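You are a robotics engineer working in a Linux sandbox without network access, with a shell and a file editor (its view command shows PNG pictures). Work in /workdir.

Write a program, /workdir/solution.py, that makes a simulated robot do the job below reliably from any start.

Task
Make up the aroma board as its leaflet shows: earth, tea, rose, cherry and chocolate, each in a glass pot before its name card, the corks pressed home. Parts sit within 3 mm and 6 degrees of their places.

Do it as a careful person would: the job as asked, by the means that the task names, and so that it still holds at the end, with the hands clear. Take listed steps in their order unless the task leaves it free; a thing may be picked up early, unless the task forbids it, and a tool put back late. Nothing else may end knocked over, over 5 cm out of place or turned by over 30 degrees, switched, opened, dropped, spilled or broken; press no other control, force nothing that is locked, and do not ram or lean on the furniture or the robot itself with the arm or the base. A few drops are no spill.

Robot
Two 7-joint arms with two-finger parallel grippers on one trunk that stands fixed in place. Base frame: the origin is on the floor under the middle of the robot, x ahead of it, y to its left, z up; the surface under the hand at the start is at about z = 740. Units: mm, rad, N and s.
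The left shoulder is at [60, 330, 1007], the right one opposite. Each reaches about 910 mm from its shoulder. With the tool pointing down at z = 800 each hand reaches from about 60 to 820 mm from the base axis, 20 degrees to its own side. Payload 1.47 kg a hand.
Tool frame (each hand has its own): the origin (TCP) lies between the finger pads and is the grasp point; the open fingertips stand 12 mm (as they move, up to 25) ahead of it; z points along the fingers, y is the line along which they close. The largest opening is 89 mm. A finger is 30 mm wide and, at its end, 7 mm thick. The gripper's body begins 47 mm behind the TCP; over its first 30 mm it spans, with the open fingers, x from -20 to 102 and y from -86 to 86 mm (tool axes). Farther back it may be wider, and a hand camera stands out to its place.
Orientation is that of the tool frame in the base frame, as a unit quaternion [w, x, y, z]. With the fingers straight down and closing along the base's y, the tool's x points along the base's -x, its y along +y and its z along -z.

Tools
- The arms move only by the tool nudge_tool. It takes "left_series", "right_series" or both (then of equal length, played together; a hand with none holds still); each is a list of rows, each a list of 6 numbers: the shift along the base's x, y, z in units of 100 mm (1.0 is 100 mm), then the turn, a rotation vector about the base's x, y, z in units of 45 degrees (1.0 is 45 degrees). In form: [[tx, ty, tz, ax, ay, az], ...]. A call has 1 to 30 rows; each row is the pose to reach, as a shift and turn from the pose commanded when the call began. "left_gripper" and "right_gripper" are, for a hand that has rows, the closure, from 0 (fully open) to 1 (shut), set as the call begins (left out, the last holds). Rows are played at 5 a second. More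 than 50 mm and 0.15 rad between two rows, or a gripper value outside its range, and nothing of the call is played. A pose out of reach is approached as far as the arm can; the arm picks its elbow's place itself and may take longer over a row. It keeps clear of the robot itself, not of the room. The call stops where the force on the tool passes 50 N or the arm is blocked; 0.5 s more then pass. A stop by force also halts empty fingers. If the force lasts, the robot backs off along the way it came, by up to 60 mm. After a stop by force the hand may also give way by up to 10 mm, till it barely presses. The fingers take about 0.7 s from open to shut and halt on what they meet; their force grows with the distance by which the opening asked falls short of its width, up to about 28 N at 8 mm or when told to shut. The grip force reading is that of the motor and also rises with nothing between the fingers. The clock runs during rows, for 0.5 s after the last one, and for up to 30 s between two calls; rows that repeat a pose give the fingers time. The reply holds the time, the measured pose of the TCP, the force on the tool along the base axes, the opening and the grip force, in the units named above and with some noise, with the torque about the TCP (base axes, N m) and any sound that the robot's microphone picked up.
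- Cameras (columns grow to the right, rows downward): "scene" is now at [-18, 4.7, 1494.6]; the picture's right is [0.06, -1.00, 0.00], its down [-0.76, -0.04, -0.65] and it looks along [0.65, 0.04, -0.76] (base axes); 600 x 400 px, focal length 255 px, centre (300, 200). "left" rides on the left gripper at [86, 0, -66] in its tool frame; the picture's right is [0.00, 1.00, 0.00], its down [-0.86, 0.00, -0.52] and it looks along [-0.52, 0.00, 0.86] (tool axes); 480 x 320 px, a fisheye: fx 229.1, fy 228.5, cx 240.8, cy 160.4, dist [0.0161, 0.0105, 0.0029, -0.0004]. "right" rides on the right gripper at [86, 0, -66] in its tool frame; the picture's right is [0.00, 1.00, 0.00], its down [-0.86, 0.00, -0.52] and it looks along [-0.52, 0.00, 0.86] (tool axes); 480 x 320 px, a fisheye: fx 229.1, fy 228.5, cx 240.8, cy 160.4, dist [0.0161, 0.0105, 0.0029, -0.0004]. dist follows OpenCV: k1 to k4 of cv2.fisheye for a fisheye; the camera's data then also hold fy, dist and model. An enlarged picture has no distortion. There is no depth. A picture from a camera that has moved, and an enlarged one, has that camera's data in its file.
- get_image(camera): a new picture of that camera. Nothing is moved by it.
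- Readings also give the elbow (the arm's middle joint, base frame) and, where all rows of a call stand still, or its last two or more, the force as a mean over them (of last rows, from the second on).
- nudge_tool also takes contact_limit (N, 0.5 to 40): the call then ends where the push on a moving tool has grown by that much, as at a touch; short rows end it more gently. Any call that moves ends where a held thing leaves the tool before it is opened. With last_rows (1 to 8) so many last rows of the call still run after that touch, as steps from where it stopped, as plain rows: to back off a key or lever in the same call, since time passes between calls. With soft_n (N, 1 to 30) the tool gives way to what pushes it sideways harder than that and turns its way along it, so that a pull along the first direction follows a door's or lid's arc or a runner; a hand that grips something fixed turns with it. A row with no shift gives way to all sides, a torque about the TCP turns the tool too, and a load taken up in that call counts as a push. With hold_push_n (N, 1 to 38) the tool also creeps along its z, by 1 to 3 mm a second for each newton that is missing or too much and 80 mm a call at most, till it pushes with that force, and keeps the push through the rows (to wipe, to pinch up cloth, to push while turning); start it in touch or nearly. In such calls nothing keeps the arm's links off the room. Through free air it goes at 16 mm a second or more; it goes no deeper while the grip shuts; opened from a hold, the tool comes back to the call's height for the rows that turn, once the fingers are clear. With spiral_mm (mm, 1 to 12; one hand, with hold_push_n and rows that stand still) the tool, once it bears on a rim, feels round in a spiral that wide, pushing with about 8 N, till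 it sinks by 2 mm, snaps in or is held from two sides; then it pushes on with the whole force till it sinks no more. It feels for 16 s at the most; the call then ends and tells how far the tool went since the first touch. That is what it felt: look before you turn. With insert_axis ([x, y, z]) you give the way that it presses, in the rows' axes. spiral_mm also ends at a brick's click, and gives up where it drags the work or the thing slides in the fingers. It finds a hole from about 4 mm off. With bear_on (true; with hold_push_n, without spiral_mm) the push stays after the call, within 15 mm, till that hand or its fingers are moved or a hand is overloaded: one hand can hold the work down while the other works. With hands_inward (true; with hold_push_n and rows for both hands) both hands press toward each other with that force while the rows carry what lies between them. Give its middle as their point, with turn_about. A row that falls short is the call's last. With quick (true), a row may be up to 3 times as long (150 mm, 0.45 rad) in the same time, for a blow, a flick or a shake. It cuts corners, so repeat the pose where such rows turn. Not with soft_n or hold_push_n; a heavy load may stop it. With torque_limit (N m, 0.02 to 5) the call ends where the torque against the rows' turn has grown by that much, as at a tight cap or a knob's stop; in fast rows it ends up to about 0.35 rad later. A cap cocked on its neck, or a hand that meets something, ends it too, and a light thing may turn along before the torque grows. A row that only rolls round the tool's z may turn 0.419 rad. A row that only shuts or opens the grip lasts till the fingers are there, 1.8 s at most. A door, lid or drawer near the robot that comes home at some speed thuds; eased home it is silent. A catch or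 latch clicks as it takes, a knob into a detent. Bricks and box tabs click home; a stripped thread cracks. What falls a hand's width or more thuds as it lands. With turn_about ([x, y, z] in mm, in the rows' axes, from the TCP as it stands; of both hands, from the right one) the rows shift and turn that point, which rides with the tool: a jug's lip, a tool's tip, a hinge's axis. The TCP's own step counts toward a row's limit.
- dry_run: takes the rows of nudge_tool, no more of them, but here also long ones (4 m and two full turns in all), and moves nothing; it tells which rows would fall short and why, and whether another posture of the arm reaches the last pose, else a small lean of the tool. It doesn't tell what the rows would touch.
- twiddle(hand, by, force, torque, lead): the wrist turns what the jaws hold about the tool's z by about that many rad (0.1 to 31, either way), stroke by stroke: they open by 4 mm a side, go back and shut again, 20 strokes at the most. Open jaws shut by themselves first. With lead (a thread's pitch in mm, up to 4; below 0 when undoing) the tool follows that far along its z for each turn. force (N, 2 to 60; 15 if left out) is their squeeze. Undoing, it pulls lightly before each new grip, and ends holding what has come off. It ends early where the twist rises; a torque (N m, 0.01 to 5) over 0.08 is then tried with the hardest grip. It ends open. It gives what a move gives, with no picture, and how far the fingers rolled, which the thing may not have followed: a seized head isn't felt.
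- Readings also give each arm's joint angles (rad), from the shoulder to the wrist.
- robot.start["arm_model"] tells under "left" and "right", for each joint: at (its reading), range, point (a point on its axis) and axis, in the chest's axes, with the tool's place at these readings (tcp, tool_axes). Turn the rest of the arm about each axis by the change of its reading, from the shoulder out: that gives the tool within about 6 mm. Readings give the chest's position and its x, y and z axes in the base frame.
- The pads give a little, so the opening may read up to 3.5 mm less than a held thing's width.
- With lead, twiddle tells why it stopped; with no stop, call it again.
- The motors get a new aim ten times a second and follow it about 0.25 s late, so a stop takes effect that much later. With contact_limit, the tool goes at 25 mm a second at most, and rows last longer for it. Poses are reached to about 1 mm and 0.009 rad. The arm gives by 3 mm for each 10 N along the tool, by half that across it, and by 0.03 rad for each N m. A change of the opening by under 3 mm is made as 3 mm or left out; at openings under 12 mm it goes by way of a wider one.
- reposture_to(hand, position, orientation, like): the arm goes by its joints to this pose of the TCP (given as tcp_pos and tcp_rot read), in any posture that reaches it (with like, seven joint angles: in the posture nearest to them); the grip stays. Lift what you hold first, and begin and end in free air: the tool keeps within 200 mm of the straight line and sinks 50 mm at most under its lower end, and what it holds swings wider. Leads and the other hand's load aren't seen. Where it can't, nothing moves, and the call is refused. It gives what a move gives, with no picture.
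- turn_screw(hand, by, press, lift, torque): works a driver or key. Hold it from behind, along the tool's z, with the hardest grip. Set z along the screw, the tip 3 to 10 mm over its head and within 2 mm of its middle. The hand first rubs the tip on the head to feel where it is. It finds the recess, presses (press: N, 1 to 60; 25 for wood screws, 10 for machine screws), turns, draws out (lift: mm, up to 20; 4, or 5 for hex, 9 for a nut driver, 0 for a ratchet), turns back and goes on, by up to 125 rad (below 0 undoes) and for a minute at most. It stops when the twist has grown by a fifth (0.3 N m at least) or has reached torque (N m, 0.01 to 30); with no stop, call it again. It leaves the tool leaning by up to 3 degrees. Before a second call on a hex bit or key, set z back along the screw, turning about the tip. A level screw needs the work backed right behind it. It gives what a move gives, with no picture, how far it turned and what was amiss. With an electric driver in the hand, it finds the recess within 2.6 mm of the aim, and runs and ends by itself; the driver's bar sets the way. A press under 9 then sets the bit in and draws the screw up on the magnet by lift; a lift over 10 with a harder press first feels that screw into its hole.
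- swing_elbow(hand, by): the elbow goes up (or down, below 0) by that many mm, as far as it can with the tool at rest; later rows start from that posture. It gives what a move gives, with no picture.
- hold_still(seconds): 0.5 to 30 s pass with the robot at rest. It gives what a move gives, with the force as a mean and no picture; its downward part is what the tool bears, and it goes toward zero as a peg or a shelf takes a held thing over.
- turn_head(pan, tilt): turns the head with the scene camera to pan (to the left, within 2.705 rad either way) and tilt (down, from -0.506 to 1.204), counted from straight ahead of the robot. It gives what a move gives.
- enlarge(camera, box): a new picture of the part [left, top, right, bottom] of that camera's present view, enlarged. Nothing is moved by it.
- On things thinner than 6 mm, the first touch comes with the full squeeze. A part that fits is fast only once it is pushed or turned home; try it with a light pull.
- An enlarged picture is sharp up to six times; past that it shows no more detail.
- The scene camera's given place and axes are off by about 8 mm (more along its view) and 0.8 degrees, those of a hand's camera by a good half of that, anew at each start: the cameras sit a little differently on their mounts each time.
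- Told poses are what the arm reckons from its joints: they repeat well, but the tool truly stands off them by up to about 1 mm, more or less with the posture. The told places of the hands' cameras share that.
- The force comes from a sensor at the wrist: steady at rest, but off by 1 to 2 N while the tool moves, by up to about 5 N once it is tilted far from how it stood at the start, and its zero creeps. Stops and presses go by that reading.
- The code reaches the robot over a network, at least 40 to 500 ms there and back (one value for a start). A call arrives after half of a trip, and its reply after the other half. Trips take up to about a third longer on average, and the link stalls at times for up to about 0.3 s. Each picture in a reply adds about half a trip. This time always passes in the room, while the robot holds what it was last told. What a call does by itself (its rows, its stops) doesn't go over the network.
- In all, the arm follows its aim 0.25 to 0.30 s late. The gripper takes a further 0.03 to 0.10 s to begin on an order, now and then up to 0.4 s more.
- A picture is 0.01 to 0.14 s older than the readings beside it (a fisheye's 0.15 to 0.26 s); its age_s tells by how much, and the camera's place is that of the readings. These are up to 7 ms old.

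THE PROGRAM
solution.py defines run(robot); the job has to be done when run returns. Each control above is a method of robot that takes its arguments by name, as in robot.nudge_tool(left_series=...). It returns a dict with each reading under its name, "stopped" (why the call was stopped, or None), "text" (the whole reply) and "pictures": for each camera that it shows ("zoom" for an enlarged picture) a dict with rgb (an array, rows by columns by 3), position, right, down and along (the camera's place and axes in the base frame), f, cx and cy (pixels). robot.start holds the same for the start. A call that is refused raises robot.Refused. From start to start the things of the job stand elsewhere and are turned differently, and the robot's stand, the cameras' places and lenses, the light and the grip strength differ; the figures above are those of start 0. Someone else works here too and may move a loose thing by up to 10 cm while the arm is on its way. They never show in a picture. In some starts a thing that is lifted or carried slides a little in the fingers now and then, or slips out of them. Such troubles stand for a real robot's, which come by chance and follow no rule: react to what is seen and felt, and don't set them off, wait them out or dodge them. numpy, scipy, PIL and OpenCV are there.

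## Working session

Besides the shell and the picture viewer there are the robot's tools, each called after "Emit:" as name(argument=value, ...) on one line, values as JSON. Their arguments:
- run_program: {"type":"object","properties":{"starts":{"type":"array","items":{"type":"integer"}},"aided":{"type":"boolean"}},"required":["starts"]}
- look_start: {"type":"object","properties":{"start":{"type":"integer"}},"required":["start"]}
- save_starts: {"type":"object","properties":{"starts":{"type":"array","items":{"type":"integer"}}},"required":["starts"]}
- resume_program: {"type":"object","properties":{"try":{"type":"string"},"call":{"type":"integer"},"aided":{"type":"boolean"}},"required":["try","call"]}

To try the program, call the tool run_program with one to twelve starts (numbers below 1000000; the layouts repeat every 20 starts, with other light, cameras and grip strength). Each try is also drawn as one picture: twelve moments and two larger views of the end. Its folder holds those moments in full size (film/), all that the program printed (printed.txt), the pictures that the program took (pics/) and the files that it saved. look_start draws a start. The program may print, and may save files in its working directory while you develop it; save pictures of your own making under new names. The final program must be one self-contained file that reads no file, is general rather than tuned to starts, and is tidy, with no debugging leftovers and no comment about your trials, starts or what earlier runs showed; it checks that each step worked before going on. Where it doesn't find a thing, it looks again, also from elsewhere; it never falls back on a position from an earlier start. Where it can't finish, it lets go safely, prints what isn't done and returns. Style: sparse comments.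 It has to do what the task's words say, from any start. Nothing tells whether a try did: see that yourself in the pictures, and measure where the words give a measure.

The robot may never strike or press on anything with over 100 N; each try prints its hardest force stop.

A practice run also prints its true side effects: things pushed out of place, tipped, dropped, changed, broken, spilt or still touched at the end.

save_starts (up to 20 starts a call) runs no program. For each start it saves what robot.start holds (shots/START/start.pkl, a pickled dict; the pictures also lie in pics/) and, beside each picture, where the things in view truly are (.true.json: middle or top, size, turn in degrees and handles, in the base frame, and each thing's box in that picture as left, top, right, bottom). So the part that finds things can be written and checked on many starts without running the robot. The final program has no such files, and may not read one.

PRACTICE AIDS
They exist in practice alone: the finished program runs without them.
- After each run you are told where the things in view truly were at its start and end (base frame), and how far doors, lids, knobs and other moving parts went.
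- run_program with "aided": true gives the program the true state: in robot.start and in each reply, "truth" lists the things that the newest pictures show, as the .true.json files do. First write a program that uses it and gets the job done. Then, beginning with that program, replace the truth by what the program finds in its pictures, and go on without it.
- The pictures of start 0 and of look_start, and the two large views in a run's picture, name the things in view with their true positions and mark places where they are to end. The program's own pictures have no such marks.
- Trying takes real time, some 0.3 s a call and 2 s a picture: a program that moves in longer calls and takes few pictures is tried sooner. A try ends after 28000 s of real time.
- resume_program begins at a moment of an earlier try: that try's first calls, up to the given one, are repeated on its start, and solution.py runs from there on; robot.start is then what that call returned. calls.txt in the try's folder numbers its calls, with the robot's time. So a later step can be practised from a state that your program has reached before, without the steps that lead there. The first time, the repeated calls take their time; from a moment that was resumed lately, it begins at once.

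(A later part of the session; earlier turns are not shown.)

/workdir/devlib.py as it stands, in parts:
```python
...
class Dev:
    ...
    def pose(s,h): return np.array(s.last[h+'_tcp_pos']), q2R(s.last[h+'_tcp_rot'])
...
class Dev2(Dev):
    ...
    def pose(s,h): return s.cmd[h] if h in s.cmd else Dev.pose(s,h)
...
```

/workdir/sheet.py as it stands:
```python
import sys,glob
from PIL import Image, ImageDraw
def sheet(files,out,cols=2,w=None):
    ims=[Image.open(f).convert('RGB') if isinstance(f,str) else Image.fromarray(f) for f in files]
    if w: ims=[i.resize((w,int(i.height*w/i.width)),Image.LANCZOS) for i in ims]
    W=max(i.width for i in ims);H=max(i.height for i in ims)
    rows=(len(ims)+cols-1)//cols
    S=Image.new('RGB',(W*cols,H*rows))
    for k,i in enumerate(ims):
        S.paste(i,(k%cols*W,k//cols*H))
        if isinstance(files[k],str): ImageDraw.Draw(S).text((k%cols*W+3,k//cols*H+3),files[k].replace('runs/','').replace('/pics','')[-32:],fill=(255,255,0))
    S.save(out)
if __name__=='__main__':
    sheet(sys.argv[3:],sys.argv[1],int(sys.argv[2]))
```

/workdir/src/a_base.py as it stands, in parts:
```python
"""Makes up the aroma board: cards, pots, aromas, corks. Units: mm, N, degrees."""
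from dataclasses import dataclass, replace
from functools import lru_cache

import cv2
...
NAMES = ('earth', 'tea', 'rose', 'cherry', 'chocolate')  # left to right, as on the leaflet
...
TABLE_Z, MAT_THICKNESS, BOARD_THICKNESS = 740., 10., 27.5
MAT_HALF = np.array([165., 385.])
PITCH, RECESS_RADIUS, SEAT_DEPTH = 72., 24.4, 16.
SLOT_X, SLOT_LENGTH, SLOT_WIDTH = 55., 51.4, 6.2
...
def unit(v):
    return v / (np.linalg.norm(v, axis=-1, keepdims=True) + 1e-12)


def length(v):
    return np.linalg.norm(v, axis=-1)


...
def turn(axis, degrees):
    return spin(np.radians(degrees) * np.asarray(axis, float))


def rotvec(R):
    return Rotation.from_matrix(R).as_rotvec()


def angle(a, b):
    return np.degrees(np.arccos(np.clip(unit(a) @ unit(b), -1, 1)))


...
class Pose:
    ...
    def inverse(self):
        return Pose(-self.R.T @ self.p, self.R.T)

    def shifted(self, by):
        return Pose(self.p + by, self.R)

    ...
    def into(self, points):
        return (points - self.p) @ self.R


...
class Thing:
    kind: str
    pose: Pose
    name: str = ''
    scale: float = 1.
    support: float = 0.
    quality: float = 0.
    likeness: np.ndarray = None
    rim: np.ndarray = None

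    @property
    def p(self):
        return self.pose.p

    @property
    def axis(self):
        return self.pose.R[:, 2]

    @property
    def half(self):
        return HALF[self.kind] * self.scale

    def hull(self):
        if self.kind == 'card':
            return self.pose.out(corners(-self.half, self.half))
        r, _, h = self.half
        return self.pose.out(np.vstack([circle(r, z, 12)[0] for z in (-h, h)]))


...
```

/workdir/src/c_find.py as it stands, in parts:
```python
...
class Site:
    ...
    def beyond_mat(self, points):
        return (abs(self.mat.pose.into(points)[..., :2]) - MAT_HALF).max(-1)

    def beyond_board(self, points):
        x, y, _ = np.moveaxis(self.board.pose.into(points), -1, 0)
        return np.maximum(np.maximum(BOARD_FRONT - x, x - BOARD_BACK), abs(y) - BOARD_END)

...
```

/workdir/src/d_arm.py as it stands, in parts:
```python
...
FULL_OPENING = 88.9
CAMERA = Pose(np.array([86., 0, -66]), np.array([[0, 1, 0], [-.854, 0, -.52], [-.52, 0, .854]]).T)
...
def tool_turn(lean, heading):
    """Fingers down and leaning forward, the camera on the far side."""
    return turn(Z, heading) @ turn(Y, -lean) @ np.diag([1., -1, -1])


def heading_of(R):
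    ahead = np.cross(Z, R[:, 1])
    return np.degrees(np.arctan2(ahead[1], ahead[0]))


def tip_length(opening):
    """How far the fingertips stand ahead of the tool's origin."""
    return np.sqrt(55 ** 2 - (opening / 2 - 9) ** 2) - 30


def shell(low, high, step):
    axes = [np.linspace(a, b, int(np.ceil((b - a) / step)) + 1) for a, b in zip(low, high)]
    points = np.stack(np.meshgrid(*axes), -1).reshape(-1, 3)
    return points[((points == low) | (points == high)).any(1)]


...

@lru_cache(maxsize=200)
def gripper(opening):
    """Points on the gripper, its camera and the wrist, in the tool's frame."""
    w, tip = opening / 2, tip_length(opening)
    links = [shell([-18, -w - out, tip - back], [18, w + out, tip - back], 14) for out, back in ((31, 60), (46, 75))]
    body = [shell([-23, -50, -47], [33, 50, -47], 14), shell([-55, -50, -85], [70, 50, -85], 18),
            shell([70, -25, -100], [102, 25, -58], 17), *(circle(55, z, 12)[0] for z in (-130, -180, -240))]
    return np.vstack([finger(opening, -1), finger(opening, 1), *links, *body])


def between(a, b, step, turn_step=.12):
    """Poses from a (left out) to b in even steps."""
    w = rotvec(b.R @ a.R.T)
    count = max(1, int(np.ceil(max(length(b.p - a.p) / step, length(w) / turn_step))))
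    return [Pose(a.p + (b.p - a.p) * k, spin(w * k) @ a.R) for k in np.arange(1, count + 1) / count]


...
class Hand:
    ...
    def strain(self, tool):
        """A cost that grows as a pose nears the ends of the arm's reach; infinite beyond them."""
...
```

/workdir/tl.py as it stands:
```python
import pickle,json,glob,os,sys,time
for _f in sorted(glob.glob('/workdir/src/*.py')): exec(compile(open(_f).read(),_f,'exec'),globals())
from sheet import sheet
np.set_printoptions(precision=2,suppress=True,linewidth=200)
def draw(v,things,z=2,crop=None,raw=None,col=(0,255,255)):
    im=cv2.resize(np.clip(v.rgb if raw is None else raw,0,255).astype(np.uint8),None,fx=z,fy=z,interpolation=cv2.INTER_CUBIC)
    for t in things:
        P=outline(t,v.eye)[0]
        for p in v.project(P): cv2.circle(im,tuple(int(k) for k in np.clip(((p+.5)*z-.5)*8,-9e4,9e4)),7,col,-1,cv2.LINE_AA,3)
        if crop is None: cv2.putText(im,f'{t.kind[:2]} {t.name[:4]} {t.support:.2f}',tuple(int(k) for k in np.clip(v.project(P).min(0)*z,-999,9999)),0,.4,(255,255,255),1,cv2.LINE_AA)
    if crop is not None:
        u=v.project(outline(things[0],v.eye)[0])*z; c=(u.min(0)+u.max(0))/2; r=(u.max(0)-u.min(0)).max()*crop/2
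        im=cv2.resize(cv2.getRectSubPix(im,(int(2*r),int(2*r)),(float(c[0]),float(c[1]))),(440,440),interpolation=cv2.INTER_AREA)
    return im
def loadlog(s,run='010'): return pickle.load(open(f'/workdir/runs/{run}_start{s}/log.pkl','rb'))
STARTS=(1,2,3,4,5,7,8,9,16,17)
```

```bash
cd /workdir && cat > src/e_plan.py <<'E'


# ---------------------------------------------------------------- planning

# Per kind: the grip's height on the thing's axis, its distances from the fingertips, the tool's leans
# against the thing, and the lean that serves best.
GRIPS = {'card': (38, (23,), (25, 30, 35, 40), 30),
         'pot': (25, (23,), (-45, -35, -20, -5, 5, 15, 25, 35, 45), 18),
         'cork': (1.5, (0,), (-30, -15, 0, 10, 20, 30, 38), 12),
         'aroma': (0, (6, 4, 2.5), (0, 10, 20, 30), 10)}
HEADINGS = np.arange(-180, 180, 15)
SEAT_HEIGHT = {'card': 40., 'pot': 26., 'aroma': 16., 'cork': 54.}


def seat_of(board, kind, index):
    return board.pose @ Pose(np.array([SLOT_X * (kind == 'card'), (2 - index) * PITCH, SEAT_HEIGHT[kind] - SEAT_DEPTH]),
                             np.eye(3))


class Room:
    """Distances to what stands on the table. Nothing there overhangs, so straight up is always free."""

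    def __init__(self, site, things):
        self.site, self.posts = site, []
        for t in things:
            if t.kind != 'card':
                long, radius = t.axis * t.half[2] * (t.kind != 'aroma'), t.half[0] + (t.kind == 'aroma')
            elif t.axis[2] > .5:
                long, radius = t.pose.R[:, 1] * t.half[1], 3 + t.half[2] * length(t.axis[:2])
            else:
                long, radius = t.axis * (t.half[2] - 14), t.half[1] + 3
            self.posts.append((t.p[:2], long[:2], radius, t.hull()[:, 2].max()))

    def clearance(self, points):
        site, top = self.site, self.site.board.p[2]
        x, y, _ = site.mat.pose.into(points).T
        z = points[:, 2]
        leaflet = np.maximum(MAT_HALF[0] + 25 + .2 * (z - top) - x, abs(y) - 220)
        gaps = [z - top + BOARD_THICKNESS + MAT_THICKNESS, leaflet,
                np.maximum(site.beyond_mat(points), z - top + BOARD_THICKNESS),
                np.maximum(site.beyond_board(points), z - top)]
        least = min(g.min() for g in gaps)
        low = points[z < top + 100]
        for middle, long, radius, height in self.posts if len(low) else []:
            v = low[:, :2] - middle
            aside = length(v - np.clip(v @ long / (long @ long + 1e-6), -1, 1)[:, None] * long) - radius
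            least = min(least, np.maximum(aside, low[:, 2] - height).min())
        return min(least, 30)


@dataclass
class Plan:
    cost: float
    hand: Hand
    pick: Pose
    grip: Pose
    width: float
    opening: float
    put: Pose = None
    aside: bool = False


def settled(thing):
    """The thing with a tidy frame: upright if it nearly is, else with its y axis level."""
    tilt, (x, y, _) = angle(thing.axis, Z), thing.axis
    if thing.kind == 'card':
        R = thing.pose.R @ turn(Z, 180 * (thing.pose.R[0, 0] < 0))
    elif thing.kind == 'aroma' or tilt < 5:
        R = np.eye(3)
    else:
        R = turn(Z, np.degrees(np.arctan2(y, x))) @ turn(Y, tilt)
    return replace(thing, pose=Pose(thing.p, R))


def width_along(thing, direction):
    if thing.rim is None:
        return 2 * thing.half[1]
    return np.ptp(thing.rim @ direction)


def way_out(tool):
    """Upward, in the plane between the fingers."""
    return unit(Z - tool.R[2, 1] * tool.R[:, 1])


def crowding(gap):
    return np.inf if gap < 1.2 else (max(6 - gap, 0) / 2) ** 2


def grasps(thing, hand, room, keep=None):
    """The best way to take the thing for each lean of the tool. keep: a turn of the tool to stay near."""
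    height, depths, leans, best_lean = GRIPS[thing.kind]
    shapes, found = {}, []
    for lean in leans:
        options = []
        for heading in (0,) if thing.kind == 'card' else HEADINGS:
            R = thing.pose.R @ tool_turn(lean, heading)
            if R[2, 2] > -.53 or abs(R[2, 1]) > .45:
                continue
            width = width_along(thing, R[:, 1])
            cost = ((lean - best_lean) / 20) ** 2 + (heading_of(R) / 120) ** 2 + (R[2, 1] / .2) ** 2
            cost += (width - 2 * thing.half[1]) / 3 + (0 if keep is None else length(rotvec(R @ keep.T)) * 2)
            for i, depth in enumerate(depths):
                in_tool = np.array([-min(lean / 3, 6) * (thing.kind == 'aroma'), 0, tip_length(width) - depth])
                pick = Pose(thing.pose.out(height * Z) - R @ in_tool, R)
                options.append((cost + hand.strain(pick) + i, pick, heading, width))
        best = None
        for cost, pick, heading, width in sorted(options, key=lambda o: o[0]):
            if cost >= (best.cost if best else np.inf):
                break
            for extra, margin in ((0, 14), (1.5, 8)):
                for w in (round(width), round(width + margin)):
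                    shapes.setdefault(w, None if w in shapes else gripper(w))
                points = np.vstack([shapes[round(width)], shapes[round(width + margin)]])
                total = cost + extra + crowding(room.clearance(pick.out(points)))
                if total < (best.cost if best else np.inf):
                    grip = pick.inverse() @ thing.pose @ Pose(np.zeros(3), turn(Z, heading))
                    best = Plan(total, hand, pick, grip, width, width + margin)
        if best:
            found.append(best)
    return found


def putting(kind, seat, hand, grip, width, room):
    """The cost and the tool's pose to bring a thing, held like that, to a seat."""
    best, points = (np.inf, None), gripper(width + 8)
    for heading in (0,) if kind == 'card' else HEADINGS:
        tool = seat @ Pose(np.zeros(3), turn(Z, heading)) @ grip.inverse()
        cost = hand.strain(tool) + (heading / 60) ** 2
        if cost < best[0]:
            lift = max(seat.p[2] + RIM_OVER_AROMA - tool.out(points)[:, 2].min(), 0) if kind == 'aroma' else 0
            cost += crowding(room.clearance(tool.out(points) + lift * Z))
            best = min(best, (cost, tool), key=lambda o: o[0])
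    return best


def best_plan(kind, ways, seat, room, aside=False):
    """The cheapest of these ways to take a thing that also gets it to the seat, or None."""
    best = None
    for way in sorted(ways, key=lambda w: w.cost):
        if best and way.cost > best.cost:
            break
        if aside or way.grip.R[0, 2] > -.1:
            cost, put = putting(kind, seat, way.hand, way.grip, way.width, room)
            if way.cost + cost < (best.cost if best else np.inf):
                best = replace(way, cost=way.cost + cost, put=put, aside=aside)
    return best


def vantage(hand, at, room, distance=225., lean=28., heading=0., normal=None):
    """The cost and the tool's pose for a look at a point, or at a face with that normal, from above."""
    options = []
    for a in (5, 15, 25, 35, 45, 55, 62):
        for b in HEADINGS:
            R = tool_turn(a, b)
            ray = R @ turn(Y, 8) @ CAMERA.R[:, 2]
            tool = Pose(at - distance * ray - R @ CAMERA.p, R)
            cost = hand.strain(tool) + ((a - lean) / 12) ** 2 + ((b - heading) / 40) ** 2
            options.append((cost + (0 if normal is None else 100 * max(.42 - abs(ray @ normal), 0)), tool))
    points = gripper(FULL_OPENING)
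    for cost, tool in sorted(options, key=lambda o: o[0]):
        if cost < np.inf and room.clearance(tool.out(points)) > 14:
            return cost, tool
    return np.inf, None


def route(hand, goal, room, opening):
    """Waypoints to goal that keep the gripper and its load clear, as low as that allows."""
    points = np.vstack([gripper(hand.opening), gripper(opening)])
    if hand.load:
        points = np.vstack([points, hand.load.pose.out(shell(-hand.load.half, hand.load.half, 9))])
    start = hand.aim
    for z in np.arange(min(start.p[2], goal.p[2]), 1120, 10):
        a, b = (pose.shifted(max(z - pose.p[2], 0) * Z) for pose in (start, goal))
        if all(room.clearance(pose.out(points)) > 11 for pose in [a, *between(a, b, 14)]):
            break
    return [a, a] * int(a.p[2] > start.p[2]) + [b, b] * int(b.p[2] > goal.p[2]) + [goal]
E
python - <<'E'
s=open('/workdir/src/a_base.py').read()
s=s.replace("""    likeness: np.ndarray = None
""","""    likeness: np.ndarray = None
    rim: np.ndarray = None
""")
open('/workdir/src/a_base.py','w').write(s)
s=open('/workdir/src/e_plan.py').read()
s=s.replace("""'cork': 54.}
""","""'cork': 54.}
RIM_OVER_AROMA = 36.
""")
s=s.replace("""            lift = max(seat.p[2] + RIM_OVER_AROMA - tool.out(points)[:, 2].min(), 0) if kind == 'aroma' else 0
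            cost += crowding(room.clearance(tool.out(points) + lift * Z))
""","""            cost += crowding(room.clearance(tool.out(points) + lift * Z))
""").replace("def putting(kind, seat, hand, grip, width, room):","def putting(kind, seat, hand, grip, width, room, lift=0.):")
s=s.replace("cost, put = putting(kind, seat, way.hand, way.grip, way.width, room)","""lift = RIM_OVER_AROMA + 20 if kind == 'aroma' and not aside else 0
            cost, put = putting(kind, seat, way.hand, way.grip, way.width, room, lift)""")
s=s.replace("""                for w in (round(width), round(width + margin)):
                    shapes.setdefault(w, None if w in shapes else gripper(w))
                points = np.vstack([shapes[round(width)], shapes[round(width + margin)]])
""","""                points = np.vstack([gripper(width), gripper(width + margin)])
""").replace("    shapes, found = {}, []\n","    found = []\n")
open('/workdir/src/e_plan.py','w').write(s)
s=open('/workdir/src/d_arm.py').read()
s=s.replace('''def gripper(opening):
    """Points on the gripper, its camera and the wrist, in the tool's frame."""
''','''@lru_cache(maxsize=200)
def gripper(opening):
    """Points on the gripper, its camera and the wrist, in the tool's frame."""
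''')
open('/workdir/src/d_arm.py','w').write(s)
s=open('/workdir/src/a_base.py').read()
s=s.replace("from dataclasses import dataclass, replace\n","from dataclasses import dataclass, replace\nfrom functools import lru_cache\n")
open('/workdir/src/a_base.py','w').write(s)
E
cat > t10.py <<'E'
from tl import *
class Rb: pass
KIND={'small glass pot':'pot','wide cork stopper':'cork'}
def kind(n): return KIND.get(n,'card' if 'card' in n else 'aroma')
def idx(n): return [i for i,k in enumerate(NAMES) if k[:4] in n][0]
for s in range(20):
    rb=Rb(); rb.start=pickle.load(open(f'shots/{s}/start.pkl','rb')); H=[Hand(rb,'left'),Hand(rb,'right')]
    T=json.load(open(f'shots/{s}/pics/000_scene.true.json'))['things']
    by=[t['centre'][1] for t in T if t['name']=='earth name card'][0]
    site=Site(Thing('mat',Pose(np.array([640,by,750.]),np.eye(3))),Thing('board',Pose(np.array([610,by,777.5]),np.eye(3))))
    L=[]
    for t in T:
        c=np.array(t['centre']); k=kind(t['name']); az=180 if c[0]<490 else 90*np.sign(c[1]-by)
        L.append(settled(Thing(k,Pose(c,turn(Z,az)@turn(Y,t['tilt']) if k in('pot','cork') else np.eye(3)),t['name'])))
    out=[]; t0=time.time(); seated=[]
    for k in('card','pot','aroma','cork'):
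        for i in range(5):
            cand=[t for t in L if t.kind==k and (k in('pot','cork') or idx(t.name)==i)]
            seat=seat_of(site.board,k,i); best=None
            for t in cand:
                room=Room(site,[x for x in L+seated if x is not t and not(x.kind=='pot' and k=='cork' and length((x.p-seat.p)[:2])<5)])
                p=best_plan(k,[g for h in H for g in grasps(t,h,room)],seat,room)
                if p and(best is None or p.cost<best[0].cost): best=(p,t)
            if best:
                p,t=best
                if k!='cork': L.remove(t)
                out.append(f"{p.hand.side[0]}{p.cost:.0f}/{90-angle(p.grip.R[:,2],X):.0f}")
            else: out.append('--')
            if k!='aroma': seated.append(Thing(k,seat))
        out.append('|')
    print(s,int(by),' '.join(out),round(time.time()-t0))
E
python t10.py
```

```text
0 50 l0/35 r4/35 l3/30 r3/35 l3/35 | l0/15 l0/15 l0/15 l1/25 l1/15 | l1/0 l1/0 l1/10 r2/10 l7/30 | r2/20 r1/20 r1/20 r1/20 r1/20 | 3
1 0 l1/35 r3/30 l3/30 r3/30 l4/35 | l0/25 l0/15 l0/25 l1/15 l2/25 | l1/0 l3/0 l1/0 r1/0 r5/0 | r1/20 r1/10 r0/10 r0/10 r0/10 | 3
2 0 l1/35 r3/30 l3/30 r3/30 l4/35 | l0/15 l0/15 l0/15 l2/15 l2/25 | l1/0 l2/0 r0/10 r1/0 l7/30 | l0/10 l0/10 l0/10 l1/20 r1/0 | 3
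3 0 l1/35 r3/30 l3/30 r3/30 l4/35 | l0/15 l0/15 l0/25 r1/15 l2/15 | r3/10 l1/0 r1/0 l2/10 l4/10 | l1/10 l1/10 l1/10 l1/20 l2/20 | 2
4 50 l0/35 r4/35 l3/30 r3/35 l3/35 | l0/15 l0/15 r0/25 l1/25 l2/25 | l1/0 l1/0 r1/10 l1/0 l8/20 | l1/10 l1/10 l1/10 l1/10 l1/10 | 2
5 0 l1/35 r3/30 l3/30 r3/30 l4/35 | l0/15 l0/15 l0/25 r1/25 l2/15 | l1/0 l2/0 r1/10 l2/0 r2/0 | l1/10 l1/10 l1/10 l1/20 l2/20 | 2
6 50 l0/35 r4/35 l3/30 r3/35 l3/35 | l0/15 l0/15 l0/25 r0/15 l2/25 | l2/0 l2/0 l0/10 r4/30 l7/30 | l1/20 r1/20 r0/10 r0/10 r0/10 | 3
7 100 l0/35 l4/35 l3/30 l3/35 l3/30 | l0/15 l0/25 l0/25 l1/5 l2/25 | l1/0 l1/0 l0/0 l1/0 r3/0 | l0/10 l0/10 l0/10 l0/10 r0/10 | 2
8 100 l0/35 l4/35 l3/30 l3/35 l3/30 | l0/15 l0/25 r1/25 l1/5 l2/25 | l2/0 l1/0 l1/0 l1/0 r2/0 | l0/10 l0/10 l0/10 l0/10 r0/20 | 3
9 -200 r0/30 r3/30 r3/35 r2/30 r3/30 | r0/15 r0/25 r0/25 r2/35 r3/35 | r1/0 r1/0 r1/0 r1/0 r2/0 | l0/20 r1/0 r1/0 r1/0 r1/0 | 2
10 0 l1/35 r3/30 l3/30 r3/30 l4/35 | l0/15 l0/15 l0/25 l2/15 l2/25 | l2/10 l2/0 l1/10 r1/0 r2/0 | r2/10 r1/10 r1/10 r1/10 r1/0 | 2
11 0 l1/35 r3/30 l3/30 r3/30 l4/35 | l0/15 l0/15 l0/25 r1/25 l2/15 | l2/10 l1/0 l3/30 r4/30 r4/20 | l1/20 l1/20 r1/10 r1/0 r1/0 | 3
12 0 l1/35 r3/30 l3/30 r3/30 l4/35 | l0/15 l0/25 l0/25 r1/25 l2/25 | l1/0 l1/0 l0/10 r1/0 r2/0 | l1/20 l1/20 r1/10 r0/10 r0/10 | 2
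13 -100 r1/35 r3/30 l3/35 r3/30 r3/35 | l0/15 l0/25 r0/15 r0/25 l4/35 | r4/30 r2/0 r1/0 r1/0 r11/20 | r1/10 r0/10 r0/10 r0/10 r0/10 | 3
14 0 l1/35 r3/30 l3/30 r3/30 l4/35 | l0/15 l0/15 l0/25 r1/25 l2/25 | l0/0 r5/30 r0/10 r1/0 r2/0 | l1/10 l1/10 l1/20 l1/20 l2/20 | 3
15 100 l0/35 l4/35 l3/30 l3/35 l3/30 | l0/15 l0/15 l0/25 l0/25 r1/25 | l1/0 r6/30 l0/10 l8/20 r2/0 | l1/20 l1/20 l1/20 l1/20 r1/10 | 3
16 -100 r1/35 r3/30 l3/35 r3/30 r3/35 | l0/15 l0/15 r0/15 l1/25 l2/35 | l1/0 r1/0 r1/0 r1/0 r7/30 | r1/20 r1/20 r1/20 r1/20 r1/20 | 3
17 0 l1/35 r3/30 l3/30 r3/30 l4/35 | l0/15 l0/15 l0/25 l1/15 -- | l1/0 l6/20 r1/0 r1/0 r2/0 | l0/20 l1/20 r1/10 r0/10 r0/10 | 3
18 0 l1/35 r3/30 l3/30 r3/30 l4/35 | l0/15 l0/15 r0/15 l1/25 l1/15 | l2/20 l2/0 r1/10 r1/0 r3/10 | r1/20 r1/10 r0/10 r0/10 r0/10 | 3
19 0 l1/35 r3/30 l3/30 r3/30 l4/35 | l0/15 l1/15 l0/15 r1/15 l2/15 | l1/0 r5/30 l3/20 l2/10 r2/0 | l1/20 r1/10 r1/10 r1/10 r1/10 | 3
```

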